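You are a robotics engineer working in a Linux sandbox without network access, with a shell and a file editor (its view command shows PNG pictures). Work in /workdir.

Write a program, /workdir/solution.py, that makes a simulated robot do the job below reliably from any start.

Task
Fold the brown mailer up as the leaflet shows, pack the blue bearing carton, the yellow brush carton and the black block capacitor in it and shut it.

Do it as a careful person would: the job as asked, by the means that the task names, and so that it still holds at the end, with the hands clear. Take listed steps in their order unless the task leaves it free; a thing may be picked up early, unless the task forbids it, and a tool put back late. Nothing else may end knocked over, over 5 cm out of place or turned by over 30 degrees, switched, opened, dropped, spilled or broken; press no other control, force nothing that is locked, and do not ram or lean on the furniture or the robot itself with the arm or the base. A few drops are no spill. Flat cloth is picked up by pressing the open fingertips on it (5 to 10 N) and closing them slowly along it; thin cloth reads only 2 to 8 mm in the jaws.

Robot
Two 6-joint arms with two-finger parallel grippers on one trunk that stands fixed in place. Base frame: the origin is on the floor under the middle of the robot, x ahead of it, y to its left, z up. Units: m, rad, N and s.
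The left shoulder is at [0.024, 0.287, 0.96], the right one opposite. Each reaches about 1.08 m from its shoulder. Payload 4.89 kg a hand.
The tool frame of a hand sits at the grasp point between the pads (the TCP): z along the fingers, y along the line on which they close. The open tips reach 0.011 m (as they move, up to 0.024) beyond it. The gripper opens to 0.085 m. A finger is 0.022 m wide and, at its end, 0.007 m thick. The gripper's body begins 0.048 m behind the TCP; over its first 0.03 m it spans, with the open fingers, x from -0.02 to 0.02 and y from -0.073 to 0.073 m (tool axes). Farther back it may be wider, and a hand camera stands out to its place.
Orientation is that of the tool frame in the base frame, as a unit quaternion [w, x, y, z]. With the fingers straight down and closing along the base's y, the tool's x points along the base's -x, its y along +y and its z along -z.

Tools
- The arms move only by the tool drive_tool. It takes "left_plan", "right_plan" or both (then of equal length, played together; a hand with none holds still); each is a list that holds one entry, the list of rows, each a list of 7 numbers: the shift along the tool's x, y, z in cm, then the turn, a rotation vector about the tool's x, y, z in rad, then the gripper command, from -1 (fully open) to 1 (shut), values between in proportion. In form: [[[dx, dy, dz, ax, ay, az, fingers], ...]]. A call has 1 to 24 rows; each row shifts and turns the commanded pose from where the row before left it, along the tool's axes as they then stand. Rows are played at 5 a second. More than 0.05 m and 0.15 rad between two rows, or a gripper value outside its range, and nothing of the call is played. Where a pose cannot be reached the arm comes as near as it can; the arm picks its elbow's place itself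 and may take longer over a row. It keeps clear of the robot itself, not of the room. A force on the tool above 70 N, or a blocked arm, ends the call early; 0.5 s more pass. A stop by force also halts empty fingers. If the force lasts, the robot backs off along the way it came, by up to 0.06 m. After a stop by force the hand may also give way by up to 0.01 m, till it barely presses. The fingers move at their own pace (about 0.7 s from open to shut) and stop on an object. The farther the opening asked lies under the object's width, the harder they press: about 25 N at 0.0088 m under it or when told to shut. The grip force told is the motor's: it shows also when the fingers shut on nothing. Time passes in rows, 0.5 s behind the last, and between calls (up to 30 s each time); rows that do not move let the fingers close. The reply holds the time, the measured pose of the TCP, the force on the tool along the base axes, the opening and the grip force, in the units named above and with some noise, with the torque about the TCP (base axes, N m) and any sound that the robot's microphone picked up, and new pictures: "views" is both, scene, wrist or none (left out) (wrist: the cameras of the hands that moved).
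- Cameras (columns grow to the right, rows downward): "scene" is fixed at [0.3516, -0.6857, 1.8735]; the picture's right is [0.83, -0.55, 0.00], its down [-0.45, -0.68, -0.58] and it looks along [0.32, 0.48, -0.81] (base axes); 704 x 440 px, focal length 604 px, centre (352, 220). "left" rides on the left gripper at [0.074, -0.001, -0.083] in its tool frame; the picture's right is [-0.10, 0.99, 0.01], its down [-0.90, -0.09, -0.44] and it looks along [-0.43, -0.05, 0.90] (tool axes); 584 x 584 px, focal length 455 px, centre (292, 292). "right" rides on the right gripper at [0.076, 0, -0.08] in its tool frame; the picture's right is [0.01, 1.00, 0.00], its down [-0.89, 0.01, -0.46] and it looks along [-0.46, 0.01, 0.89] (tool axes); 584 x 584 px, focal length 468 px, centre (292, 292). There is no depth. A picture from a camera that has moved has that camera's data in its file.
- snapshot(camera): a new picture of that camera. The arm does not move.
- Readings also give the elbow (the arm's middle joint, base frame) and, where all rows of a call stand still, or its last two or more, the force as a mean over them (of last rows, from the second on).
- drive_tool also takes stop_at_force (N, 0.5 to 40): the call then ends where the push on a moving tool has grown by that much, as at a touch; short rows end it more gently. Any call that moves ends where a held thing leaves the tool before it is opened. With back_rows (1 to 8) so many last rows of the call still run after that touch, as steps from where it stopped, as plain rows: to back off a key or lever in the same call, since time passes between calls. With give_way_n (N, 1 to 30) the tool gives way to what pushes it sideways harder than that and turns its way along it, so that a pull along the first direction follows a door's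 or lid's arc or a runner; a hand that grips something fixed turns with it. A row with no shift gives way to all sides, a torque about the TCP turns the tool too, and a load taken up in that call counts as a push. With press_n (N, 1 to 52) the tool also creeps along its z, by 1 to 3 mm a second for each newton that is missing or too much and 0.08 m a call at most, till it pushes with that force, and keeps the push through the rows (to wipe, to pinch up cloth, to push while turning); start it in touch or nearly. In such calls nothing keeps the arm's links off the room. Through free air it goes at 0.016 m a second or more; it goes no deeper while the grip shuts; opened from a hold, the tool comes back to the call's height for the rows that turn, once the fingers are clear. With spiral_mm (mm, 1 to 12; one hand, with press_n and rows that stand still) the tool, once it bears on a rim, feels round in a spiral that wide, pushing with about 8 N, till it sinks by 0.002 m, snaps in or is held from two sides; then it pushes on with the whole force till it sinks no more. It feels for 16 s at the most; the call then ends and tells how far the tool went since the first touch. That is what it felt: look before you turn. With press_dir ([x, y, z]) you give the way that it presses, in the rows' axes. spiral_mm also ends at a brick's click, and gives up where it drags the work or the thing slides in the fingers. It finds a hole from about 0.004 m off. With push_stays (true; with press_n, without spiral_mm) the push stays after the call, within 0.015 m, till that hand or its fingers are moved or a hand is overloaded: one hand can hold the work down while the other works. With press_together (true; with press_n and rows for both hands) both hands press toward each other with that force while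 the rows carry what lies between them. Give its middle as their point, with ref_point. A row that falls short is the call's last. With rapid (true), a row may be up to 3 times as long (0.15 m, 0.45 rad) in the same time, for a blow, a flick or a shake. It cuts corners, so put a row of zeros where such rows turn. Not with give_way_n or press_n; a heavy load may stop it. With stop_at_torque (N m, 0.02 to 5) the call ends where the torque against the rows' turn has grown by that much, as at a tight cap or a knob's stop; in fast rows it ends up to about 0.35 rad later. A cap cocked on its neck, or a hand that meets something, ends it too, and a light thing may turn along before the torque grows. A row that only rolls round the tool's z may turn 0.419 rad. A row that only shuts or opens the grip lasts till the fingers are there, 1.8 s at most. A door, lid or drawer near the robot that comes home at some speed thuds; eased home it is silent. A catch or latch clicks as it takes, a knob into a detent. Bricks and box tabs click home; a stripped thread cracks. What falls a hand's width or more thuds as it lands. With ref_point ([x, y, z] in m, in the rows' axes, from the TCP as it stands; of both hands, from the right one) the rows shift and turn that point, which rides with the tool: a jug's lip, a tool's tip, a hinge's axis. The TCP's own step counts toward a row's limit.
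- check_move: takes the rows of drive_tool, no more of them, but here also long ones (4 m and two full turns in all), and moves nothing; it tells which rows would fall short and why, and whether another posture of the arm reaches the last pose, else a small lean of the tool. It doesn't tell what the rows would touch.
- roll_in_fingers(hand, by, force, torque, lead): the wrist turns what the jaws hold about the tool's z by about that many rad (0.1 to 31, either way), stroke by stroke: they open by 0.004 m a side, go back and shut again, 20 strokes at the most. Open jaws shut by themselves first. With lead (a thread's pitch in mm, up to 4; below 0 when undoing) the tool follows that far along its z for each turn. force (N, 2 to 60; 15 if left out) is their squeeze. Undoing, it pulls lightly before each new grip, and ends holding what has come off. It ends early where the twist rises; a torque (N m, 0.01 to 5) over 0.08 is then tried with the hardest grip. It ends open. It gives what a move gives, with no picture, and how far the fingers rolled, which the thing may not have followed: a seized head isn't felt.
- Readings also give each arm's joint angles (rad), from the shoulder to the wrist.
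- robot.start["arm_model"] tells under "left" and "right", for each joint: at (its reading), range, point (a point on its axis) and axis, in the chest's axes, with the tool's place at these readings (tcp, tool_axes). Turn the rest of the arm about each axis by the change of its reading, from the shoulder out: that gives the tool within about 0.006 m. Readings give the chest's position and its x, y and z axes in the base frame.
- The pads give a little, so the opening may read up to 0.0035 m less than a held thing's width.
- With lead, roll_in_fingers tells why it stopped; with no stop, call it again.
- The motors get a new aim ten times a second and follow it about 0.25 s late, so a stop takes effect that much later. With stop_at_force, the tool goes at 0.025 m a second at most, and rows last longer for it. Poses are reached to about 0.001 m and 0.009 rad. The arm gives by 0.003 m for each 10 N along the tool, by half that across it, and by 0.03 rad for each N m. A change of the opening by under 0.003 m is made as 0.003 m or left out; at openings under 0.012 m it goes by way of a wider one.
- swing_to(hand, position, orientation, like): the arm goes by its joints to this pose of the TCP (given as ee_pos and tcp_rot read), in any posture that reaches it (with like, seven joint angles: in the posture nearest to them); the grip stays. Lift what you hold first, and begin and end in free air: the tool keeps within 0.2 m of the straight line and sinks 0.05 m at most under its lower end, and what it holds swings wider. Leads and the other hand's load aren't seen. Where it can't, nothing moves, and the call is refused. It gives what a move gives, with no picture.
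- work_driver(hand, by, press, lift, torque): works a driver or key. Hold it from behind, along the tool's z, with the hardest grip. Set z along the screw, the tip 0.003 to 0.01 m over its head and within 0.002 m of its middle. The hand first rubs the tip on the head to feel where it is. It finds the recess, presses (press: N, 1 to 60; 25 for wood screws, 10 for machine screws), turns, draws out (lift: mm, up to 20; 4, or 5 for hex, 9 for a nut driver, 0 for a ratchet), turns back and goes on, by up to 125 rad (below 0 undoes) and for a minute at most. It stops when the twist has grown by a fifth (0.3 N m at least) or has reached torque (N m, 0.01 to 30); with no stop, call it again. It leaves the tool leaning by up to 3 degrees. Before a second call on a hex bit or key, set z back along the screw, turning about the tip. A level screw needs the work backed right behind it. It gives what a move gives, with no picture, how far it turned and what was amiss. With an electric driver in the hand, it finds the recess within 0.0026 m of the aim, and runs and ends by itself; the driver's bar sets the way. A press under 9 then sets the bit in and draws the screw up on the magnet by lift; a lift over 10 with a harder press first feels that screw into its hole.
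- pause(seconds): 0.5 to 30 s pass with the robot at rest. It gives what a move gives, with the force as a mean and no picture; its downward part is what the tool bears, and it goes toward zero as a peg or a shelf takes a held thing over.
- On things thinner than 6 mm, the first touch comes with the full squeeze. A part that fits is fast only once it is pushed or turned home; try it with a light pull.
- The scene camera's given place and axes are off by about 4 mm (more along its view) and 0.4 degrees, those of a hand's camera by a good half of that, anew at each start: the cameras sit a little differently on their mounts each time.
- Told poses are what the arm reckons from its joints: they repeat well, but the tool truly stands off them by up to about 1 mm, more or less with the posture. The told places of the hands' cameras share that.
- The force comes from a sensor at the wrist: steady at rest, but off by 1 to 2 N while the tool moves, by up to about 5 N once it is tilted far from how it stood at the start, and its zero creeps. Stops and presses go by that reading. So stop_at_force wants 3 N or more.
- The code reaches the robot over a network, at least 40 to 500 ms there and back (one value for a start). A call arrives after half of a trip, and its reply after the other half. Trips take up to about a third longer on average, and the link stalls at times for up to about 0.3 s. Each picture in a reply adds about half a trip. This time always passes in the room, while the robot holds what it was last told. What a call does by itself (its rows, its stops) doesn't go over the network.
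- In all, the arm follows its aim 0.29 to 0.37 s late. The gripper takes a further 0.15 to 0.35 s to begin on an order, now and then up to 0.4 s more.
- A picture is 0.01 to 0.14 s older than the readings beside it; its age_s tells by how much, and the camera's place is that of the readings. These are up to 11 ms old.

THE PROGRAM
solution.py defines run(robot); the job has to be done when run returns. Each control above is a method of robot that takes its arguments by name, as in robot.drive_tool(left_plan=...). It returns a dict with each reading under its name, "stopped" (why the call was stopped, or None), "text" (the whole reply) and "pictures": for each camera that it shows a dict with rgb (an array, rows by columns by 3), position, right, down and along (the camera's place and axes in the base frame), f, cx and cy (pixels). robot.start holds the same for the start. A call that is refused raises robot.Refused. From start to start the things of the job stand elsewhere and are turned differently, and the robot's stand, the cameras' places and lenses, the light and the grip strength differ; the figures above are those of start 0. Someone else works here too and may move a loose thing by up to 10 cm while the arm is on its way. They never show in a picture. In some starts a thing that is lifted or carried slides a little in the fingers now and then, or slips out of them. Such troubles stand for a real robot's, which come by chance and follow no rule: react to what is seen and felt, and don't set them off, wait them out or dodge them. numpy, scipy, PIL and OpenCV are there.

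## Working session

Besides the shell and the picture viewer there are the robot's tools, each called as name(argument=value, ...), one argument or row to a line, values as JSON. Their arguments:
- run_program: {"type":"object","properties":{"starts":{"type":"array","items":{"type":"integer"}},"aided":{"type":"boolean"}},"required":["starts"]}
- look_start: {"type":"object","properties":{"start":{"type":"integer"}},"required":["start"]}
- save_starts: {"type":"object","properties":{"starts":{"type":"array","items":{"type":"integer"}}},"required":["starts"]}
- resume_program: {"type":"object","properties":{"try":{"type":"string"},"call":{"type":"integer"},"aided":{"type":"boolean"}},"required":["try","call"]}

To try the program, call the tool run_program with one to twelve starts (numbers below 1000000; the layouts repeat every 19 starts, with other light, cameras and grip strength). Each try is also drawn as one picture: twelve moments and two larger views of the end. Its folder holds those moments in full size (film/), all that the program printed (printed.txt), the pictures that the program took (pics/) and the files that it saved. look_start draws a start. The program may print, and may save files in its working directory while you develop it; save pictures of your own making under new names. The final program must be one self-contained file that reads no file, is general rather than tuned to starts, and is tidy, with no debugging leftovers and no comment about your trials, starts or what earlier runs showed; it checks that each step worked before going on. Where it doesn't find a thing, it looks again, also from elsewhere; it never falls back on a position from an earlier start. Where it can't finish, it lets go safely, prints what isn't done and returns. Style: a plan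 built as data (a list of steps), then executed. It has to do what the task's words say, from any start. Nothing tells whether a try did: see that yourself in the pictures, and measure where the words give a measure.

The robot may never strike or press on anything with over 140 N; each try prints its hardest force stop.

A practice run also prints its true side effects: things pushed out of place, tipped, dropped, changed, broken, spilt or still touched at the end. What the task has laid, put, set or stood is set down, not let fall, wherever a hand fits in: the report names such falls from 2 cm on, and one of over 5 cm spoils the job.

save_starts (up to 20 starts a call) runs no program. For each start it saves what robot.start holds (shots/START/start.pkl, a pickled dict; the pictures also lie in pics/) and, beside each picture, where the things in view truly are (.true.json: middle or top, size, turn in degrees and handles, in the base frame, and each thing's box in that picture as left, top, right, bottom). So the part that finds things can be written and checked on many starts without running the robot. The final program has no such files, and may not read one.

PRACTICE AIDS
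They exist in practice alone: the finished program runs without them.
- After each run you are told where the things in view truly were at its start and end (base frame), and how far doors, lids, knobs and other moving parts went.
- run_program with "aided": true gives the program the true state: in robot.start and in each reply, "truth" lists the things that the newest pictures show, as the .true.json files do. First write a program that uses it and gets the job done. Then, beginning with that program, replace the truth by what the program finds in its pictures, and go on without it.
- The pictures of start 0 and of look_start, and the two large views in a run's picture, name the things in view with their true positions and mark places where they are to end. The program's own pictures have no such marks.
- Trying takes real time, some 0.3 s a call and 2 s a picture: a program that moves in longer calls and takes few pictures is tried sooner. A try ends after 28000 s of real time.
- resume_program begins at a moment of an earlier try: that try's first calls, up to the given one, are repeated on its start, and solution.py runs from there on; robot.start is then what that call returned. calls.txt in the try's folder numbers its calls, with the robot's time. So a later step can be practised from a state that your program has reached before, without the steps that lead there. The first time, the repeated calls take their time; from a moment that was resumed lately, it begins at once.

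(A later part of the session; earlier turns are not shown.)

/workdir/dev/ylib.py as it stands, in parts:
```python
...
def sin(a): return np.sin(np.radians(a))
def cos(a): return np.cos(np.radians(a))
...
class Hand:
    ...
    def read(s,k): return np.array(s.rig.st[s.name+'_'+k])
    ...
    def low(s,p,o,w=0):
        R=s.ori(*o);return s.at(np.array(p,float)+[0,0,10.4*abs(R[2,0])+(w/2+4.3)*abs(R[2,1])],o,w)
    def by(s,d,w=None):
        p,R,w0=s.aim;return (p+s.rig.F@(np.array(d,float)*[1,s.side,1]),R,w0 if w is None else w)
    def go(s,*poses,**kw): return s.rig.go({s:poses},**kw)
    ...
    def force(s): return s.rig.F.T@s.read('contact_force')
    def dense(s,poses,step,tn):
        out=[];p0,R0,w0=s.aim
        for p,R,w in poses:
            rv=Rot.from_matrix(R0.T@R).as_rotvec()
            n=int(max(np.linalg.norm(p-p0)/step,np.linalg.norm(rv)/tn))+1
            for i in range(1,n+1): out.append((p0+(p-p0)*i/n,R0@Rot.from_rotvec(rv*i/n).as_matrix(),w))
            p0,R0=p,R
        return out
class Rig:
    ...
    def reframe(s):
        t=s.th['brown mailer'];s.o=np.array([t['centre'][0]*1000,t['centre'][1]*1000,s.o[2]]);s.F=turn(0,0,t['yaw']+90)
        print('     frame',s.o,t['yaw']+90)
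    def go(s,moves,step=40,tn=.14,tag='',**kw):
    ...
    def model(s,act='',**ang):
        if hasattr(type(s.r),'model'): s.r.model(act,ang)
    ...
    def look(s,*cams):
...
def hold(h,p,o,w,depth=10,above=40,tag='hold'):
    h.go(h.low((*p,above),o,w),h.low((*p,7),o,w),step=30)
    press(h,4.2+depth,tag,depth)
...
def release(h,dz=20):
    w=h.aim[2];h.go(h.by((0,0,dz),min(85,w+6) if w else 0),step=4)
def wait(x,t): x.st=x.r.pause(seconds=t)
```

```bash
cd /workdir
python3 - <<'E'
s=open('/workdir/dev/ylib.py').read()
s=s.replace("n=int(max(np.linalg.norm(p-p0)/step,np.linalg.norm(rv)/tn))+1","n=int(max(np.linalg.norm(p-p0)/step,np.linalg.norm(rv)/tn,abs(w-w0)/max(step,3)))+1")
s=s.replace(".as_matrix(),w))\n            p0,R0=p,R",".as_matrix(),w0+(w-w0)*i/n if abs(w-w0)>7 else w))\n            p0,R0,w0=p,R,w")
open('/workdir/dev/ylib.py','w').write(s)
E
cat > dev/sb.py <<'E'
SWEEP=[(22,21),(32,14.4),(38,8),(36,-1),(32,-7)]
def ears(x,W,H,fw=81.5,bw=78):
    oh=(5,3,0);n=W.name[0].upper()
    x.go({H:[H.low((-10,52,130),oh)],W:[W.at((-10,165,110),(20,8,25))]},tag='above')
    x.model(FW=fw,BW=bw)
    hold(H,(5,46),oh,0,15)
    for e,wall,fwd,path in ((1,bw,27,[(0,62,25,30),(-10,49,25,30),(-8,46,25,30),(3,41,20,30),(13,32,10,30),(22,21,0,26),(32,14.4,0,22),(37,8,0,19),(36,-1,0,17),(32,-7,0,17),(28,-11,0,17)]),
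                            (-1,fw,6,[(-2,62,-15,44),(-2,51,-15,44),(-1,46,-15,44),(7,43,-15,44),(16,35,-8,44)]+[(*p,0,40) for p in SWEEP])):
        k=n+('FE','BE')[e>0]
        def at(du,dv,spin,z,up=0): return W.at((e*(41.5+z/np.tan(np.radians(wall))-du),94.9+dv,z+up),(fwd,10,spin),0,(0,0,-8))
        W.go(at(path[0][0]+20*(e>0),*path[0][1:],up=55),at(*path[0]),step=25)
        x.model(k)
        W.go(at(*path[1]),at(*path[2]),step=4,tag='ear touch')
        W.go(*[at(*p) for p in path[3:]],step=6,tag='ear in');wait(x,5)
        x.look(W)
        x.model(k,**{k:80})
        W.go(*[at(*p) for p in path[-2:5:-1]],at(34,28,0,44),at(34+15*(e>0),30,0,44,up=45),step=10)
        x.look(W);x.model()
def wall(x,W,H):
    n=W.name[0].upper();o=(0,15,0);pt=(0,-42.6,0)
    x.reframe()
    W.go(W.at((0,220,90),o,85,pt),W.at((22,251,30),o,85,pt))
    W.go(W.at((22,251,0),o,85,pt),step=8)
    W.go(W.at((22,240.5,0),o,85,pt),step=3,tag='edge')
    def arc(a,r=142): return W.at((22,98.4+r*cos(a)+1.2*sin(a),1.4-1.2*cos(a)+r*sin(a)),o,85,pt)
    W.go(*[arc(a) for a in (.5,1,2,3,4,6,8,10,12,15,*range(18,75,4))],tag='arc');wait(x,4)
    x.look(W)
    W.go(*[arc(a,r) for a,r in ((66,142),(58,142),(50,142),(44,142),(41,142),(39,143),(38,145),(37,148),(37,152),(37,165))])
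    x.look(W)
    x.model(n+'O:'+n+'I',**{n+'O':36})
    w=55
    def A(out,z,w=w,lean=15): return W.at((0,out,z),(0,lean,0),w,(0,w/2+3.5,-9.5))
    def about(c,a,r): return A(c[0]+r*cos(a)+10.9*sin(a),c[1]+r*sin(a)-10.9*cos(a))
    W.go(A(200,130),A(255,120),A(250,55),about((98.4,1.4),26,134),tag='outside')
    W.go(*[about((98.4,1.4),a,134) for a in range(30,91,5)],tag='up')
    x.look(W)
    x.model(n+'T:'+n+'I',**{n+'O':90})
    W.go(*[about((98.4,72.3),a,r) for a,r in zip(range(100,181,10),np.linspace(63,53,9))],tag='over')
    x.look(W)
    x.model(n+'I',**{n+'T':90})
    W.go(A(45,70),A(45,55),A(50,45,50,12),step=5,tag='down')
    x.look(W)
    W.go(A(62,42,37,8),A(75,42,23,4),step=4,tag='close')
    x.look(W)
    W.go(W.at((0,94.9,33),(0,0,0),12),W.at((0,94.9,33),(0,0,0),4),step=3,tag='pinch');wait(x,3)
    x.look(W,H)
    W.go(W.by((0,0,0),30));W.go(W.by((0,0,70)),step=10)
    x.look(W,H,'scene')
def stage_b(x):
    L,R=x.L,x.R
    x.go({R:[R.at((120,200,160),(10,20,25)),R.at((-20,190,160),(8,0,25))],L:[L.by((0,10,120)),L.low((-30,170,140),(0,0,45))]})
    ears(x,R,L)
    wall(x,R,L)
E
(cat dev/ylib.py dev/sb.py; echo "def run(robot): stage_b(Rig(robot,(731,18,727.5,10)))") > solution.py; NS=[0] python3 dev/fake.py stage_b | sed 's/[lr]:BASE=-1 //; s/[lr]:table=-12//'
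```

```text
above      gap 121 
hold       gap 117   l:LID=7
ear touch  gap 85  l:LID=7  r:RW=5 RBE 0(91,-131) 14(93,-131)
ear in     gap 28  l:LID=7  r:RO=3 r:BASE=2 r:table=5 r:FW=7 r:RFE=6 RBE 19(88,-131) 32(94,-131) 47(69,-131) 63(67,-130) 79(58,-126) 87(56,-129) 96(62,-121) 111(59,-124) 126(59,-125) 143(53,-116)
ear touch  gap 32  l:LID=7  r:BASE=2 r:RO=3 r:table=5 RBE 132(59,-126) 119(59,-126) 102(60,-124) 90(56,-130) 83(63,-131) RFE 0(-87,-133) 1(-87,-131) 12(-92,-131)
ear in     gap 45  l:LID=7  RFE 19(-86,-129) 26(-85,-129) 36(-85,-130) 43(-84,-129) 49(-84,-129) 60(-82,-130) 69(-81,-128) 78(-79,-128) 84(-79,-129) 90(-79,-116) 98(-78,-119) 104(-78,-122) 113(-78,-123) 122(-78,-124) 129(-78,-124) 136(-79,-124)
edge       gap 50  l:LID=7  r:table=-1 r:RI=0 RFE 122(-78,-124) 104(-78,-122) 90(-79,-116) 80(-80,-132)
arc        gap 58  l:LID=7  r:RI=-1 r:table=0
outside    gap 75  l:LID=7  RO:RI 64(8,-247) 43(5,-244)
up         gap 98  l:LID=7  RO:RI 46(9,-247) 41(7,-246) 45(7,-247) 49(7,-247) 53(7,-246) 57(7,-244) 62(-7,-245) 66(7,-246) 71(7,-244) 75(7,-242)
over       gap 21  l:LID=7  r:RO=0 r:RT=3 r:RFE=3 r:RBE=7 RT:RI 10(10,-235) 20(7,-235) 29(10,-236) 39(10,-224) 50(10,-224) 60(10,-224) 71(10,-225) 81(10,-221) 91(10,-221)
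down       gap 15  l:LID=7  r:RFE=-1 r:RBE=0 r:RO=-1 r:RT=5 RI 7(10,-222) 12(10,-222) 17(10,-223) 22(10,-224) 26(10,-226) 29(10,-227) 33(10,-229) 40(10,-229) 45(10,-231)
close      gap 18  l:LID=7  r:RFE=-1 r:RBE=0 r:RO=1 r:RT=5 RI 48(-3,-229) 51(10,-228) 54(10,-226) 58(-7,-225) 61(10,-223) 65(-3,-221) 69(10,-220) 73(3,-218)
pinch      gap 33  l:LID=7  r:RFE=0 r:RBE=1 r:RO=-1 r:RT=-1 RI 77(10,-217) 177(14,-205) 202(9,-230) 227(14,-191) 252(20,-202) 277(5,-187) 302(-13,-242)
```

```bash
cd /workdir && sed -i 's/A(250,55),about((98.4,1.4),26,134)/A(250,65),about((98.4,1.4),30,138)/; s/range(30,91,5)/range(35,91,5)/' dev/sb.py && (cat dev/ylib.py dev/sb.py; echo "def run(robot): stage_b(Rig(robot,(731,18,727.5,10)))") > solution.py
```

```text
(no output)
```

resume_program(
  try="018_start0",
  call=51,
  aided=true,
)

```text
start 0: the program ran to its end; ended at 239 s after 45 calls; force stops 0; side effects: mailer is still touched; picture: runs/021_start0/film.png
truly, at the start (base frame, m): brown mailer middle [0.726, 0.012, 0.729], turned -86.0 degrees; blue bearing carton middle [0.72, -0.328, 0.745], turned 178.0 degrees; brown mailer inside top [0.73, 0.012, 0.731], turned -86.0 degrees; yellow brush carton middle [0.824, -0.337, 0.745], turned -48.0 degrees; black block capacitor middle [0.916, -0.324, 0.746], turned -79.0 degrees; brown mailer left front ear middle [0.643, 0.119, 0.729], turned to -0.0 degrees (shut 90.0, open 0.0); brown mailer left outer wall middle [0.717, 0.146, 0.729], turned to -0.0 degrees (shut 90.0, open 0.0); brown mailer left wall top middle [0.714, 0.184, 0.729], turned to -0.0 degrees (shut 90.0, open 0.0); brown mailer front wall middle [0.649, 0.007, 0.729], turned to -0.0 degrees (shut 90.0, open 0.0); brown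 mailer left inner wall middle [0.711, 0.222, 0.729], turned to -0.0 degrees (shut 90.0, open 0.0); brown mailer left back ear middle [0.793, 0.13, 0.729], turned to 0.0 degrees (shut 90.0, open 0.0); brown mailer back wall middle [0.803, 0.017, 0.729], turned to -0.0 degrees (shut 90.0, open 0.0); brown mailer right front ear middle [0.658, -0.106, 0.729], turned to -0.0 degrees (shut 90.0, open 0.0); brown mailer left lid wing middle [0.868, 0.134, 0.729], turned to 0.0 degrees (shut 90.0, open 0.0); order board middle [0.816, -0.325, 0.733], turned -95.0 degrees; brown mailer right inner wall middle [0.74, -0.198, 0.729], turned to -0.0 degrees (shut 90.0, open 0.0)
truly, at the end (base frame, m): brown mailer middle [0.733, 0.019, 0.729], turned -79.0 degrees; blue bearing carton middle [0.72, -0.328, 0.745], turned 178.0 degrees; brown mailer inside top [0.737, 0.019, 0.731], turned -79.0 degrees; yellow brush carton middle [0.824, -0.337, 0.745], turned -48.0 degrees; black block capacitor middle [0.916, -0.324, 0.746], turned -79.0 degrees; brown mailer back wall middle [0.784, 0.028, 0.763], turned to 72.4 degrees (shut 90.0, open 0.0); brown mailer front wall middle [0.683, 0.009, 0.763], turned to 75.1 degrees (shut 90.0, open 0.0); brown mailer right lid wing middle [0.826, -0.078, 0.833], turned to 0.1 degrees (shut 90.0, open 0.0); brown mailer left back ear middle [0.763, 0.139, 0.761], turned to -1.4 degrees (shut 90.0, open 0.0); brown mailer left front ear middle [0.662, 0.12, 0.762], turned to -0.9 degrees (shut 90.0, open 0.0); brown mailer left outer wall middle [0.708, 0.15, 0.729], turned to 0.0 degrees (shut 90.0, open 0.0); brown mailer right back ear middle [0.785, -0.072, 0.767], turned to 78.4 degrees (shut 90.0, open 0.0); brown mailer right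 front ear middle [0.718, -0.086, 0.766], turned to 73.6 degrees (shut 90.0, open 0.0); brown mailer lid middle [0.806, 0.032, 0.835], turned to 1.1 degrees (shut 90.0, open 0.0); brown mailer left wall top middle [0.701, 0.188, 0.729], turned to -0.1 degrees (shut 90.0, open 0.0); brown mailer right outer wall middle [0.758, -0.113, 0.73], turned to 0.9 degrees (shut 90.0, open 0.0)
truly, parts that move: brown mailer left front ear turns from 90 (shut) to 0 (open) degrees: -0 at the start, -0.9 to -0 on the way, -0.9 at the end; brown mailer left outer wall turns from 90 (shut) to 0 (open) degrees: -0 at the start, -0 to -0 on the way, 0 at the end; brown mailer left wall top turns from 90 (shut) to 0 (open) degrees: -0 at the start, -0.1 to -0 on the way, -0.1 at the end; brown mailer front wall turns from 90 (shut) to 0 (open) degrees: -0 at the start, -0 to 81.5 on the way, 75.1 at the end; brown mailer left inner wall turns from 90 (shut) to 0 (open) degrees: -0 at the start, -0 to 0.1 on the way, 0.1 at the end; brown mailer left back ear turns from 90 (shut) to 0 (open) degrees: 0 at the start, -1.5 to 0 on the way, -1.4 at the end; brown mailer back wall turns from 90 (shut) to 0 (open) degrees: -0 at the start, -0 to 78.2 on the way, 72.4 at the end; brown mailer right front ear turns from 90 (shut) to 0 (open) degrees: -0 at the start, -0.9 to 125.9 on the way, 73.6 at the end
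above t 132.6 L[-10.7 52.4 131.9] F[0.6 0.7 1. ] w0.0 R[ -9.9 -165.  110.1] F[-0.9 -1. -0.7] w0.0
hold t 137.4 L[ 4.4 46.1 3.2] F[-3.8 1.9 26.8] w0.0 R[ -10.4 -164.8 110.6] F[-1.1 -0.4 -0.8] w0.0
ear touch t 142.3 L[ 4.4 46.1 3.2] F[-3.7 2.1 26.8] w0.0 R[ 59.5 -142.3  24.4] F[-1.3 -7.5 -0.9] w0.0
ear in t 147.4 L[ 5. 46.5 3.1] F[-2.7 4. 28.9] w0.0 R[ 20.4 -82.4 11. ] F[-2.9 -2.3 -0.8] w0.0
     box [1.2 0.8 1.5] 11.0 0 FW=82 BW=73 LID=1 LFE=-1 LBE=-1 RFE=-1 RBE=133
     box [1.2 0.8 1.5] 11.0 0 FW=82 BW=73 LID=1 LFE=-1 LBE=-1 RFE=-1 RBE=78
ear touch t 163.5 L[ 5. 46.7 2.9] F[-2.4 4. 28.9] w0.0 R[ -47.9 -141.8  36.9] F[-1. -6.1 -0.7] w0.0
ear in t 167.9 L[ 5. 46.7 2.9] F[-2.4 3.6 28.9] w0.0 R[-14.4 -87.3 33. ] F[ 0.2 -1.8 -0.5] w0.0
     box [1.2 0.8 1.5] 11.0 0 FW=77 BW=73 LID=1 LFE=-1 LBE=-1 RFE=126 RBE=78
     box [1.2 0.8 1.5] 11.0 0 FW=77 BW=73 LID=1 LFE=-1 LBE=-1 RFE=74 RBE=78
     frame [732.   19.  727.5] 11.0
edge t 185.2 L[ 4.8 45.7 3. ] F[-2.  4. 28.9] w0.0 R[ 22.5 -202.  12.2] F[-0.9 -8.5 -0.4] w85.3
arc t 192.8 L[ 4.8 45.7 3. ] F[-1.9 3.4 28.7] w0.0 R[ 22. -97.6 149.5] F[-0.6 -0.5 -1.7] w85.0
     box [ 1.  -0.2  1.5] 11.0 0 FW=77 BW=73 LID=1 TUCK=1 LFE=-1 LBE=-1 RFE=74 RBE=78
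     box [ 1.  -0.2  1.5] 11.0 0 FW=77 BW=73 LID=1 LFE=-1 LBE=-1 RBE=78 RT=-1 RI=-1
outside t 205.4 L[ 4.9 45.7 3. ] F[-2.  3.3 28.7] w0.0 R[  0.4 -250.7  45.1] F[-0.6 -0.8 -1.4] w54.7
up t 209.2 L[ 4.8 45.6 3. ] F[-1.7 2.9 29. ] w0.0 R[  0.2 -136.8 119. ] F[-1. -0.7 -1.1] w54.7
     box [ 1.  -0.2  1.5] 11.0 0 FW=77 BW=73 LID=1 LFE=-1 LBE=-1 RFE=74 RBE=78 RO=1
over t 213.2 L[ 4.9 45.5 3. ] F[-1.9 2.9 29.4] w0.0 R[ 0.1 -73.3 67. ] F[-0.1 -0.4 -0.4] w54.7
     box [ 1.  -0.2  1.5] 11.0 0 FW=77 BW=73 LID=1 LFE=-1 LBE=-1 RFE=74 RBE=78 RO=1 RT=-1
down t 217.8 L[ 4.9 45.5 3. ] F[-1.5 2.8 28.5] w0.0 R[ -0.5 -77.9 33.4] F[-4. -2.2 5.7] w50.8
     box [ 1.  -0.2  1.5] 11.0 0 FW=77 BW=76 LID=1 LFE=-1 LBE=-1 RFE=73 RBE=77 RO=1 RT=-1
close t 221.4 L[ 4.9 45.5 3. ] F[-1.8 2.8 28.4] w0.0 R[ 0.4 -89.6 32.7] F[-0.5 0.5 -0.8] w23.0
     box [ 1.  -0.2  1.5] 11.0 0 FW=75 BW=72 LID=1 LFE=-1 LBE=-1 RFE=74 RBE=78 RO=1 RT=-1
pinch t 226.0 L[ 4.9 45.5 3. ] F[-1.6 2.9 28.7] w0.0 R[ 0.4 -94.8 33.8] F[ 0.1 -0. -0.3] w4.0
     box [ 1.  -0.2  1.5] 11.0 0 FW=75 BW=72 LID=1 LFE=-1 LBE=-1 RFE=74 RBE=78 RO=1 RT=-1
     box [ 1.  -0.2  1.5] 11.0 0 FW=75 BW=72 LID=1 LFE=-1 LBE=-1 RFE=74 RBE=78 RO=1
```

```bash
cd /workdir && sed -n 70,78p runs/021_start0/calls.txt; cat > dev/e8.py <<'E'
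def run(robot):
    x=Rig(robot,(732,19,727.5,11));W=x.R;o=(0,15,0);pt=(0,-42.6,0)
    W.go(W.at((22,251,-.5),o,85,pt),step=8,tag='down')
    W.go(W.at((22,241.5,-.5),o,85,pt),step=3,tag='edge')
    def arc(a,r=143): return W.at((22,98.4+r*cos(a)+1.2*sin(a),1.4-1.2*cos(a)+r*sin(a)),o,85,pt)
    for As in ((.5,1),(2,3),(4,6,8),(10,12,15),(18,22,26),(30,34,38,42),(46,50,54,58,62,66,70)):
        W.go(*[arc(a) for a in As]);print(As[-1],W.force());x.look(W)
E
cat dev/ylib.py dev/e8.py > solution.py
```

```text
70 181.1 s drive_tool
71 183.1 s drive_tool
72 185.2 s drive_tool
73 191.3 s drive_tool
74 192.8 s drive_tool
75 197.8 s pause
76 198.4 s snapshot
77 202.1 s drive_tool
78 202.6 s snapshot
```

resume_program(
  try="021_start0",
  call=70,
  aided=true,
)

```text
start 0: the program ran to its end; ended at 205 s after 16 calls; force stops 0; side effects: mailer is still touched; picture: runs/022_start0/film.png
truly, at the start (base frame, m): brown mailer middle [0.726, 0.012, 0.729], turned -86.0 degrees; blue bearing carton middle [0.72, -0.328, 0.745], turned 178.0 degrees; brown mailer inside top [0.73, 0.012, 0.731], turned -86.0 degrees; yellow brush carton middle [0.824, -0.337, 0.745], turned -48.0 degrees; black block capacitor middle [0.916, -0.324, 0.746], turned -79.0 degrees; brown mailer left front ear middle [0.643, 0.119, 0.729], turned to -0.0 degrees (shut 90.0, open 0.0); brown mailer left outer wall middle [0.717, 0.146, 0.729], turned to -0.0 degrees (shut 90.0, open 0.0); brown mailer left wall top middle [0.714, 0.184, 0.729], turned to -0.0 degrees (shut 90.0, open 0.0); brown mailer front wall middle [0.649, 0.007, 0.729], turned to -0.0 degrees (shut 90.0, open 0.0); brown mailer left inner wall middle [0.711, 0.222, 0.729], turned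 to -0.0 degrees (shut 90.0, open 0.0); brown mailer left back ear middle [0.793, 0.13, 0.729], turned to 0.0 degrees (shut 90.0, open 0.0); brown mailer back wall middle [0.803, 0.017, 0.729], turned to -0.0 degrees (shut 90.0, open 0.0); brown mailer right front ear middle [0.658, -0.106, 0.729], turned to -0.0 degrees (shut 90.0, open 0.0); brown mailer left lid wing middle [0.868, 0.134, 0.729], turned to 0.0 degrees (shut 90.0, open 0.0); order board middle [0.816, -0.325, 0.733], turned -95.0 degrees; brown mailer right inner wall middle [0.74, -0.198, 0.729], turned to -0.0 degrees (shut 90.0, open 0.0)
truly, at the end (base frame, m): brown mailer middle [0.733, 0.019, 0.729], turned -79.0 degrees; blue bearing carton middle [0.72, -0.328, 0.745], turned 178.0 degrees; brown mailer inside top [0.736, 0.019, 0.731], turned -79.0 degrees; yellow brush carton middle [0.824, -0.337, 0.745], turned -48.0 degrees; black block capacitor middle [0.916, -0.324, 0.746], turned -79.0 degrees; brown mailer back wall middle [0.783, 0.028, 0.764], turned to 73.2 degrees (shut 90.0, open 0.0); brown mailer front wall middle [0.684, 0.01, 0.764], turned to 76.8 degrees (shut 90.0, open 0.0); brown mailer right lid wing middle [0.824, -0.078, 0.834], turned to 0.1 degrees (shut 90.0, open 0.0); brown mailer left back ear middle [0.763, 0.139, 0.762], turned to -1.4 degrees (shut 90.0, open 0.0); brown mailer left front ear middle [0.663, 0.121, 0.762], turned to -0.9 degrees (shut 90.0, open 0.0); brown mailer left outer wall middle [0.708, 0.15, 0.729], turned to 0.0 degrees (shut 90.0, open 0.0); brown mailer lid middle [0.804, 0.032, 0.836], turned to 1.2 degrees (shut 90.0, open 0.0); brown mailer right back ear middle [0.784, -0.072, 0.767], turned to 78.3 degrees (shut 90.0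, open 0.0); brown mailer left lid wing middle [0.783, 0.142, 0.834], turned to 0.0 degrees (shut 90.0, open 0.0); brown mailer left wall top middle [0.701, 0.189, 0.729], turned to -0.1 degrees (shut 90.0, open 0.0); brown mailer tuck flap middle [0.822, 0.035, 0.905], turned to 1.4 degrees (shut 90.0, open 0.0)
truly, parts that move: brown mailer left front ear turns from 90 (shut) to 0 (open) degrees: -0 at the start, -0.9 to -0 on the way, -0.9 at the end; brown mailer left outer wall turns from 90 (shut) to 0 (open) degrees: -0 at the start, -0 to -0 on the way, 0 at the end; brown mailer left wall top turns from 90 (shut) to 0 (open) degrees: -0 at the start, -0.1 to -0 on the way, -0.1 at the end; brown mailer front wall turns from 90 (shut) to 0 (open) degrees: -0 at the start, -0 to 81.5 on the way, 76.8 at the end; brown mailer left inner wall turns from 90 (shut) to 0 (open) degrees: -0 at the start, -0 to 0.1 on the way, 0.1 at the end; brown mailer left back ear turns from 90 (shut) to 0 (open) degrees: 0 at the start, -1.5 to 0 on the way, -1.4 at the end; brown mailer back wall turns from 90 (shut) to 0 (open) degrees: -0 at the start, -0 to 78.2 on the way, 73.2 at the end; brown mailer right front ear turns from 90 (shut) to 0 (open) degrees: -0 at the start, -0.9 to 125.9 on the way, 73.6 at the end
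down t 183.1 L[ 5.2 45.6 3.2] F[-2.  3.2 28.7] w0.0 R[ 22.2 -210.  12.2] F[-0.6 -0.8 2.3] w85.3
edge t 185.2 L[ 5.1 45.5 3.2] F[-1.8 3.8 28.8] w0.0 R[ 23. -202.5  12.1] F[ 0.7 -6.2 2.1] w85.3
1 [ 1.3 -5.2 -1.6]
     box [0.  0.  1.5] 11.0 0 FW=77 BW=73 LID=1 LFE=-1 LBE=-1 RFE=74 RBE=78
3 [ 0.9 -4.2 -1.5]
     box [0.  0.  1.5] 11.0 0 FW=77 BW=73 LID=1 LFE=-1 LBE=-1 RFE=74 RBE=78 RT=2 RI=2
8 [ 1.  -3.7 -1. ]
     box [ 1.  -0.2  1.5] 11.0 0 FW=77 BW=73 LID=1 LFE=-1 LBE=-1 RFE=74 RBE=78 RO=2 RT=6 RI=6
15 [ 0.8 -2.1 -1.6]
     box [ 1.  -0.2  1.5] 11.0 0 FW=77 BW=73 LID=1 LFE=-1 LBE=-1 RFE=74 RBE=78 RO=7 RT=8 RI=7
26 [-0.5 -0.3 -2. ]
     box [ 1.  -0.2  1.5] 11.0 0 FW=77 BW=73 LID=1 LFE=-1 LBE=-1 RFE=74 RBE=78 RI=-1
42 [-0.3 -0.7 -1.5]
     box [ 1.  -0.2  1.5] 11.0 0 FW=77 BW=73 LID=1 LFE=-1 LBE=-1 RFE=74 RBE=78
70 [-0.5 -0.7 -1.5]
     box [ 1.  -0.2  1.5] 11.0 0 FW=77 BW=73 LID=1 TUCK=1 LFE=-1 LBE=-1 RFE=74 RBE=78
```

```bash
cd /workdir && python3 - <<'E'
s=open('/workdir/dev/sb.py').read()
s=s.replace("def arc(a,r=142): return W.at(","def arc(a,r=None):\n        r=r or np.interp(a,(0,12,30),(143,140.5,139.5))\n        return W.at(").replace("240.5,0)","241.5,-.5)").replace("251,0)","251,-.5)").replace("(66,142),(58,142),(50,142),(44,142),(41,142),(39,143)","(66,140),(58,140),(50,140),(44,140),(41,141),(39,143)")
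s=s.replace("    x.reframe()\n    W.go(W.at((0,220,90),o,85,pt),W.at((22,251,30),o,85,pt))","    if start: x.reframe();W.go(W.at((0,220,90),o,85,pt),W.at((22,251,30),o,85,pt))").replace("def wall(x,W,H)","def wall(x,W,H,start=1)")
open('/workdir/dev/sb.py','w').write(s)
s=open('/workdir/dev/ylib.py').read()
s=s.replace(">.6))",">1.9))")
open('/workdir/dev/ylib.py','w').write(s)
E
(cat dev/ylib.py dev/sb.py; echo "def run(robot): x=Rig(robot,(732,19,727.5,11));wall(x,x.R,x.L,0)") > solution.py
```

```text
(no output)
```

resume_program(
  try="021_start0",
  call=70,
  aided=true,
)

```text
start 0: the program ran to its end; ended at 240 s after 26 calls; force stops 0; side effects: mailer is still touched; picture: runs/023_start0/film.png
truly, at the start (base frame, m): brown mailer middle [0.726, 0.012, 0.729], turned -86.0 degrees; blue bearing carton middle [0.72, -0.328, 0.745], turned 178.0 degrees; brown mailer inside top [0.73, 0.012, 0.731], turned -86.0 degrees; yellow brush carton middle [0.824, -0.337, 0.745], turned -48.0 degrees; black block capacitor middle [0.916, -0.324, 0.746], turned -79.0 degrees; brown mailer left front ear middle [0.643, 0.119, 0.729], turned to -0.0 degrees (shut 90.0, open 0.0); brown mailer left outer wall middle [0.717, 0.146, 0.729], turned to -0.0 degrees (shut 90.0, open 0.0); brown mailer left wall top middle [0.714, 0.184, 0.729], turned to -0.0 degrees (shut 90.0, open 0.0); brown mailer front wall middle [0.649, 0.007, 0.729], turned to -0.0 degrees (shut 90.0, open 0.0); brown mailer left inner wall middle [0.711, 0.222, 0.729], turned to -0.0 degrees (shut 90.0, open 0.0); brown mailer left back ear middle [0.793, 0.13, 0.729], turned to 0.0 degrees (shut 90.0, open 0.0); brown mailer back wall middle [0.803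, 0.017, 0.729], turned to -0.0 degrees (shut 90.0, open 0.0); brown mailer right front ear middle [0.658, -0.106, 0.729], turned to -0.0 degrees (shut 90.0, open 0.0); brown mailer left lid wing middle [0.868, 0.134, 0.729], turned to 0.0 degrees (shut 90.0, open 0.0); order board middle [0.816, -0.325, 0.733], turned -95.0 degrees; brown mailer right inner wall middle [0.74, -0.198, 0.729], turned to -0.0 degrees (shut 90.0, open 0.0)
truly, at the end (base frame, m): brown mailer middle [0.733, 0.019, 0.729], turned -79.0 degrees; blue bearing carton middle [0.72, -0.328, 0.745], turned 178.0 degrees; brown mailer inside top [0.737, 0.019, 0.731], turned -79.0 degrees; yellow brush carton middle [0.824, -0.337, 0.745], turned -48.0 degrees; black block capacitor middle [0.916, -0.324, 0.746], turned -79.0 degrees; brown mailer back wall middle [0.784, 0.028, 0.763], turned to 72.6 degrees (shut 90.0, open 0.0); brown mailer front wall middle [0.683, 0.009, 0.763], turned to 74.4 degrees (shut 90.0, open 0.0); brown mailer right lid wing middle [0.825, -0.078, 0.833], turned to 0.1 degrees (shut 90.0, open 0.0); brown mailer left back ear middle [0.763, 0.139, 0.761], turned to -1.4 degrees (shut 90.0, open 0.0); brown mailer left front ear middle [0.662, 0.12, 0.762], turned to -0.9 degrees (shut 90.0, open 0.0); brown mailer left outer wall middle [0.708, 0.15, 0.729], turned to 0.0 degrees (shut 90.0, open 0.0); brown mailer right back ear middle [0.785, -0.072, 0.767], turned to 77.5 degrees (shut 90.0, open 0.0); brown mailer right front ear middle [0.718, -0.086, 0.766], turned to 73.6 degrees (shut 90.0, open 0.0); brown mailer lid middle [0.805, 0.032, 0.836], turned to 1.1 degrees (shut 90.0, open 0.0); brown mailer left wall top middle [0.701, 0.188, 0.729],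 turned to -0.1 degrees (shut 90.0, open 0.0); brown mailer right outer wall middle [0.757, -0.113, 0.73], turned to 0.7 degrees (shut 90.0, open 0.0)
truly, parts that move: brown mailer left front ear turns from 90 (shut) to 0 (open) degrees: -0 at the start, -0.9 to -0 on the way, -0.9 at the end; brown mailer left outer wall turns from 90 (shut) to 0 (open) degrees: -0 at the start, -0 to -0 on the way, 0 at the end; brown mailer left wall top turns from 90 (shut) to 0 (open) degrees: -0 at the start, -0.1 to -0 on the way, -0.1 at the end; brown mailer front wall turns from 90 (shut) to 0 (open) degrees: -0 at the start, -0 to 76.8 on the way, 74.4 at the end; brown mailer left inner wall turns from 90 (shut) to 0 (open) degrees: -0 at the start, -0 to -0 on the way, -0 at the end; brown mailer left back ear turns from 90 (shut) to 0 (open) degrees: 0 at the start, -1.4 to 0 on the way, -1.4 at the end; brown mailer back wall turns from 90 (shut) to 0 (open) degrees: -0 at the start, -0 to 75 on the way, 72.6 at the end; brown mailer right front ear turns from 90 (shut) to 0 (open) degrees: -0 at the start, -0 to 76.8 on the way, 73.6 at the end
edge t 185.2 L[ 5.1 45.5 3.2] F[-2.  3.9 28.8] w0.0 R[ 22.8 -202.4  12.1] F[-0.4 -5.3 2. ] w85.3
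arc t 192.8 L[ 5.1 45.5 3.2] F[-1.9 3.4 28.8] w0.0 R[ 22.2 -97.3 145.7] F[-0.7 -0.4 -1.5] w85.0
     box [ 1.  -0.2  1.5] 11.0 0 FW=77 BW=73 RBE=78
     box [ 1.  -0.2  1.5] 11.0 0 FW=77 BW=73 RBE=78
outside t 205.4 L[ 5.2 45.5 3.2] F[-0.3 1.6 26.5] w0.0 R[  0.3 -251.9  43.4] F[-0.2 -0.4 -1.1] w54.7
up t 209.1 L[ 5.2 45.5 3.2] F[-0.5 1.4 26.4] w0.0 R[ -0.1 -137.6 118.1] F[-0.8 -1. -1.5] w54.7
     box [ 1.  -0.2  1.5] 11.0 0 FW=77 BW=73 RFE=74 RBE=78
over t 213.1 L[ 5.2 45.4 3.2] F[-0.3 1.4 26.6] w0.0 R[ 0.9 -73.7 65.4] F[-0.3 -0.6 -0.7] w54.7
     box [ 1.  -0.2  1.5] 11.0 0 FW=77 BW=73 RFE=74 RBE=78
down t 217.6 L[ 5.3 45.4 3.2] F[-0.2 1.8 26.6] w0.0 R[ -0.4 -78.5 32.1] F[-5.2 -1.7 6.1] w51.5
     box [ 1.  -0.2  1.5] 11.0 0 FW=76 BW=75 RFE=77 RBE=82
close t 221.3 L[ 5.2 45.4 3.2] F[-0.2 1.8 26.7] w0.0 R[ 0.4 -90.4 30.6] F[-0.6 0.3 -0.3] w23.0
     box [ 1.  -0.2  1.5] 11.0 0 FW=74 BW=73 RFE=74 RBE=77
pinch t 226.4 L[ 5.2 45.4 3.2] F[-0.5 1.6 26.6] w0.0 R[ 0.8 -96.1 32.2] F[-0.3 -0.8 -0.5] w4.7
     box [ 1.  -0.2  1.5] 11.0 0 FW=74 BW=73 RFE=74 RBE=78
     box [ 1.  -0.2  1.5] 11.0 0 FW=74 BW=73 RFE=74 RBE=78
```

```bash
cd /workdir
python3 - <<'E'
s=open('/workdir/dev/sb.py').read()
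i=s.index("def wall");j=s.index("    w=55")
s=s[:i]+'''def wall(x,W,H,fw=77):
    n=W.name[0].upper()
    def grip(a,pitch=0,r=45,w=0,dz=0):
        p=np.array([-83-r*cos(a),r*sin(a)+1.4]);p=np.array([[cos(pitch),sin(pitch)],[-sin(pitch),cos(pitch)]])@p
        return H.at((41.5+p[0],45,p[1]+dz),(90-a-pitch,0,90),w)
    release(H)
    o=(33,0,0);pt=(-10.4,0,0)
    x.go({H:[H.by((-10,0,100)),grip(fw,r=130,w=30),grip(fw,r=85,w=30)],W:[W.by((0,0,30)),W.at((-70,225,40),o,0,pt)]},tag='ready')
    H.go(grip(fw,w=30),step=10);H.go(grip(fw),tag='grip')
    H.go(*[grip(fw+2,p) for p in range(5,26,5)],step=6,tag='tilt')
    x.look(W)
    W.go(W.at((-55,225,15),o,0,pt),W.at((-22,225,15),o,0,pt),step=8,tag='under')
    def lift(a,fwd=33,r=127,u=-22): return W.at((u,98.4+r*cos(a)+10*sin(a),1.4+r*sin(a)),(fwd,0,0),0,pt)
    H.go(*[grip(fw+2,p) for p in range(20,-1,-5)],grip(90,dz=-1),step=6,tag='level')
    x.look(W,H)
    x.model(n+'O:'+n+'I',FW=90)
    W.go(*[lift(a,np.interp(a,(40,80),(33,10)),u=np.interp(a,(40,80),(-22,-5))) for a in range(10,81,5)],tag='lifted')
    x.look(W)
'''+s[j:]
i=s.index("    W.go(A(200,130)");j=s.index("    x.look(W)\n    x.model(n+'T:")
s=s[:i]+"    W.go(about((98.4,1.4),88,134),step=5,tag='up')\n"+s[j:]
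open('/workdir/dev/sb.py','w').write(s)
E
(cat dev/ylib.py dev/sb.py; echo "def run(robot): x=Rig(robot,(732,19,727.5,11));x.L.go(x.L.by((0,0,20)),step=4);wait(x,.5);x.L.sync();wall(x,x.R,x.L)") > solution.py;  NS=[0] python3 dev/fake.py stage_b | tail -12 | cut -c1-250
```

```text
ear in     gap 45  l:BASE=-1 l:LID=7 l:table=-12 RFE 19(-86,-129) 26(-85,-129) 36(-85,-130) 43(-84,-129) 49(-84,-129) 60(-82,-130) 69(-81,-128) 78(-79,-128) 84(-79,-129) 90(-79,-116) 98(-78,-119) 104(-78,-122) 113(-78,-123) 122(-78,-124) 129(-78,-124
ready      gap 50  l:BASE=-1 l:LID=7 l:table=-12 RFE 122(-78,-124) 104(-78,-122) 90(-79,-116) 80(-80,-132)
grip       gap 159  l:FW=-1
tilt       gap 161  l:FW=-1
under      gap 188  r:table=4 r:RI=2
level      gap 160  r:RI=2 r:table=4 l:FW=-1
lifted     gap 63  l:FW=-1 RO:RI 22(-37,-221) 27(-37,-224) 32(-37,-227) 36(-36,-228) 41(-37,-233) 45(-36,-233) 50(-37,-237) 55(-36,-242) 59(-35,-244) 63(-30,-244) 67(-34,-243) 71(-26,-244) 75(-29,-244) 79(-22,-244)
up         gap 65  l:FW=-1 RO:RI 84(-7,-246) 84(-6,-245) 85(-4,-244) 85(-1,-229) 86(2,-229) 87(-16,-228) 87(-15,-229) 88(-13,-230) 88(-12,-231)
over       gap 28  l:FW=-1 r:RO=0 r:RT=3 r:RFE=1 r:RBE=7 RT:RI 10(7,-235) 20(7,-235) 29(10,-236) 39(10,-224) 50(10,-224) 60(3,-224) 71(10,-225) 81(10,-221) 91(3,-221)
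down       gap 29  l:FW=-1 r:RFE=-1 r:RBE=0 r:RO=-1 r:RT=5 RI 7(0,-222) 12(0,-222) 17(10,-223) 22(10,-224) 26(10,-226) 29(3,-227) 33(10,-229) 40(10,-229) 45(10,-231)
close      gap 31  l:FW=-1 r:RFE=-1 r:RBE=0 r:RO=1 r:RT=5 RI 48(7,-229) 51(10,-228) 54(10,-226) 58(-3,-225) 61(-3,-223) 65(10,-221) 69(-3,-220) 73(3,-218)
pinch      gap 33  l:FW=-1 r:RFE=-1 r:RBE=1 r:RO=-1 r:RT=-1 RI 77(10,-217) 177(14,-205) 202(14,-230) 227(20,-191) 252(20,-202) 277(5,-187) 302(-13,-242)
```

resume_program(
  try="021_start0",
  call=70,
  aided=true,
)

```text
start 0: the program ran to its end; ended at 227 s after 21 calls; force stops 0; side effects: mailer front is still touched; mailer right inner is still touched; picture: runs/024_start0/film.png
truly, at the start (base frame, m): brown mailer middle [0.726, 0.012, 0.729], turned -86.0 degrees; blue bearing carton middle [0.72, -0.328, 0.745], turned 178.0 degrees; brown mailer inside top [0.73, 0.012, 0.731], turned -86.0 degrees; yellow brush carton middle [0.824, -0.337, 0.745], turned -48.0 degrees; black block capacitor middle [0.916, -0.324, 0.746], turned -79.0 degrees; brown mailer left front ear middle [0.643, 0.119, 0.729], turned to -0.0 degrees (shut 90.0, open 0.0); brown mailer left outer wall middle [0.717, 0.146, 0.729], turned to -0.0 degrees (shut 90.0, open 0.0); brown mailer left wall top middle [0.714, 0.184, 0.729], turned to -0.0 degrees (shut 90.0, open 0.0); brown mailer front wall middle [0.649, 0.007, 0.729], turned to -0.0 degrees (shut 90.0, open 0.0); brown mailer left inner wall middle [0.711, 0.222, 0.729], turned to -0.0 degrees (shut 90.0, open 0.0); brown mailer left back ear middle [0.793, 0.13, 0.729], turned to 0.0 degrees (shut 90.0, open 0.0); brown mailer back wall middle [0.803, 0.017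, 0.729], turned to -0.0 degrees (shut 90.0, open 0.0); brown mailer right front ear middle [0.658, -0.106, 0.729], turned to -0.0 degrees (shut 90.0, open 0.0); brown mailer left lid wing middle [0.868, 0.134, 0.729], turned to 0.0 degrees (shut 90.0, open 0.0); order board middle [0.816, -0.325, 0.733], turned -95.0 degrees; brown mailer right inner wall middle [0.74, -0.198, 0.729], turned to -0.0 degrees (shut 90.0, open 0.0)
truly, at the end (base frame, m): brown mailer middle [0.748, 0.034, 0.733], turned -67.0 degrees; blue bearing carton middle [0.72, -0.328, 0.745], turned 178.0 degrees; brown mailer inside top [0.751, 0.036, 0.734], turned -67.0 degrees; yellow brush carton middle [0.824, -0.337, 0.745], turned -48.0 degrees; black block capacitor middle [0.916, -0.324, 0.746], turned -79.0 degrees; brown mailer right front ear middle [0.763, -0.066, 0.772], turned to 82.2 degrees (shut 90.0, open 0.0); brown mailer right inner wall middle [0.791, -0.048, 0.81], turned to -6.8 degrees (shut 90.0, open 0.0); brown mailer front wall middle [0.708, 0.017, 0.772], turned to 81.5 degrees (shut 90.0, open 0.0); brown mailer right wall top middle [0.804, -0.081, 0.797], turned to 102.8 degrees (shut 90.0, open 0.0); brown mailer right outer wall middle [0.796, -0.07, 0.765], turned to 62.6 degrees (shut 90.0, open 0.0); brown mailer left front ear middle [0.663, 0.12, 0.771], turned to -0.9 degrees (shut 90.0, open 0.0); brown mailer right back ear middle [0.822, -0.041, 0.767], turned to 78.3 degrees (shut 90.0, open 0.0); brown mailer back wall middle [0.799, 0.056, 0.762], turned to 71.5 degrees (shut 90.0, open 0.0); brown mailer left outer wall middle [0.694, 0.157, 0.734], turned to 0.8 degrees (shut 90.0, open 0.0); brown mailer right lid wing middle [0.87, -0.035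, 0.829], turned to 0.1 degrees (shut 90.0, open 0.0); brown mailer left back ear middle [0.754, 0.159, 0.76], turned to -1.4 degrees (shut 90.0, open 0.0)
truly, parts that move: brown mailer left front ear turns from 90 (shut) to 0 (open) degrees: -0 at the start, -0.9 to -0 on the way, -0.9 at the end; brown mailer left outer wall turns from 90 (shut) to 0 (open) degrees: -0 at the start, -0 to 1 on the way, 0.8 at the end; brown mailer left wall top turns from 90 (shut) to 0 (open) degrees: -0 at the start, -0 to -0 on the way, -0 at the end; brown mailer front wall turns from 90 (shut) to 0 (open) degrees: -0 at the start, -0 to 89.5 on the way, 81.5 at the end; brown mailer left inner wall turns from 90 (shut) to 0 (open) degrees: -0 at the start, -0 to -0 on the way, -0 at the end; brown mailer left back ear turns from 90 (shut) to 0 (open) degrees: 0 at the start, -1.4 to 0 on the way, -1.4 at the end; brown mailer back wall turns from 90 (shut) to 0 (open) degrees: -0 at the start, -0 to 73.3 on the way, 71.5 at the end; brown mailer right front ear turns from 90 (shut) to 0 (open) degrees: -0 at the start, -0 to 86.9 on the way, 82.2 at the end
ready t 193.0 L[-59.8 44.2 84. ] F[0.2 0.2 1.5] w31.0 R[ -78.1 -224.7  33.8] F[-1.3 -1.  0.1] w0.0
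grip t 196.9 L[-51.  44.9 44.5] F[-0.4 0.6 1.1] w2.9 R[ -78.1 -224.7  33.8] F[-1.4 -0.6 0.2] w0.0
tilt t 200.3 L[-22.4 44.9 79.9] F[-0.9 0.5 0.2] w2.9 R[ -78.1 -224.7  33.9] F[-1.9 -0.7 0.4] w0.0
     box [ 4.1  0.2 20.5] 11.0 25 FW=79 BW=72 RFE=74
under t 204.1 L[-22.4 45.  80.1] F[-1.3 0.3 0.9] w2.9 R[ -30.8 -225.2  8.9] F[-1.8 -0.5 -0.2] w0.0
level t 207.9 L[-41.3 44.4 45.4] F[ 0.6 -0.3 1.8] w3.2 R[ -30.8 -225.2  8.7] F[-3.5 -0.5 -0.9] w0.0
     box [1.2 0.8 1.5] 12.0 0 FW=90 BW=72 RFE=74 RO=10 RT=4 RI=3
lifted t 213.9 L[-38.5 44.2 49. ] F[ 4.5 -1.9 7.7] w4.7 R[ -16.2 -130.2 124.7] F[-5.1 -1.8 -0.5] w0.0
     box [9.  4.4 3.5] 17.0 2 FW=85 BW=72 RFE=86 RO=75 RT=5 RI=4
up t 218.2 L[-37.2 44.  50.7] F[ 6.4 -1.5 10.6] w6.8 R[ -1.1 -141.7 118.1] F[-7.6 -1.8 -2.1] w55.1
     box [13.7  7.5  4.5] 21.0 4 FW=83 BW=72 RFE=87 RO=79 RT=4 RI=3
over t 222.8 L[-35.9 45.6 51.4] F[ 8.8 3.7 10.2] w8.6 R[ -1.3 -76.8 80. ] F[-14.3 -7.3 12.3] w82.4
     box [19.5 11.5  5.5] 23.0 4 FW=79 BW=72 RFE=85 RBE=83 RO=76 RT=105 RI=-43
   ! ['stopped in row 3 (right hand): the held thing left the tool; the commanded pose is now the measured one']
STOP t 225.6 L[-34.5 45.6 52.3] F[3.2 2. 2.9] w7.2 R[ -1.5 -72.9 59.9] F[-3.3 -1.9 0.7] w61.9
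     box [18.6 11.7  5.5] 23.0 5 FW=82 BW=72 RFE=82 RBE=78 RO=63 RT=103 RI=-7
```

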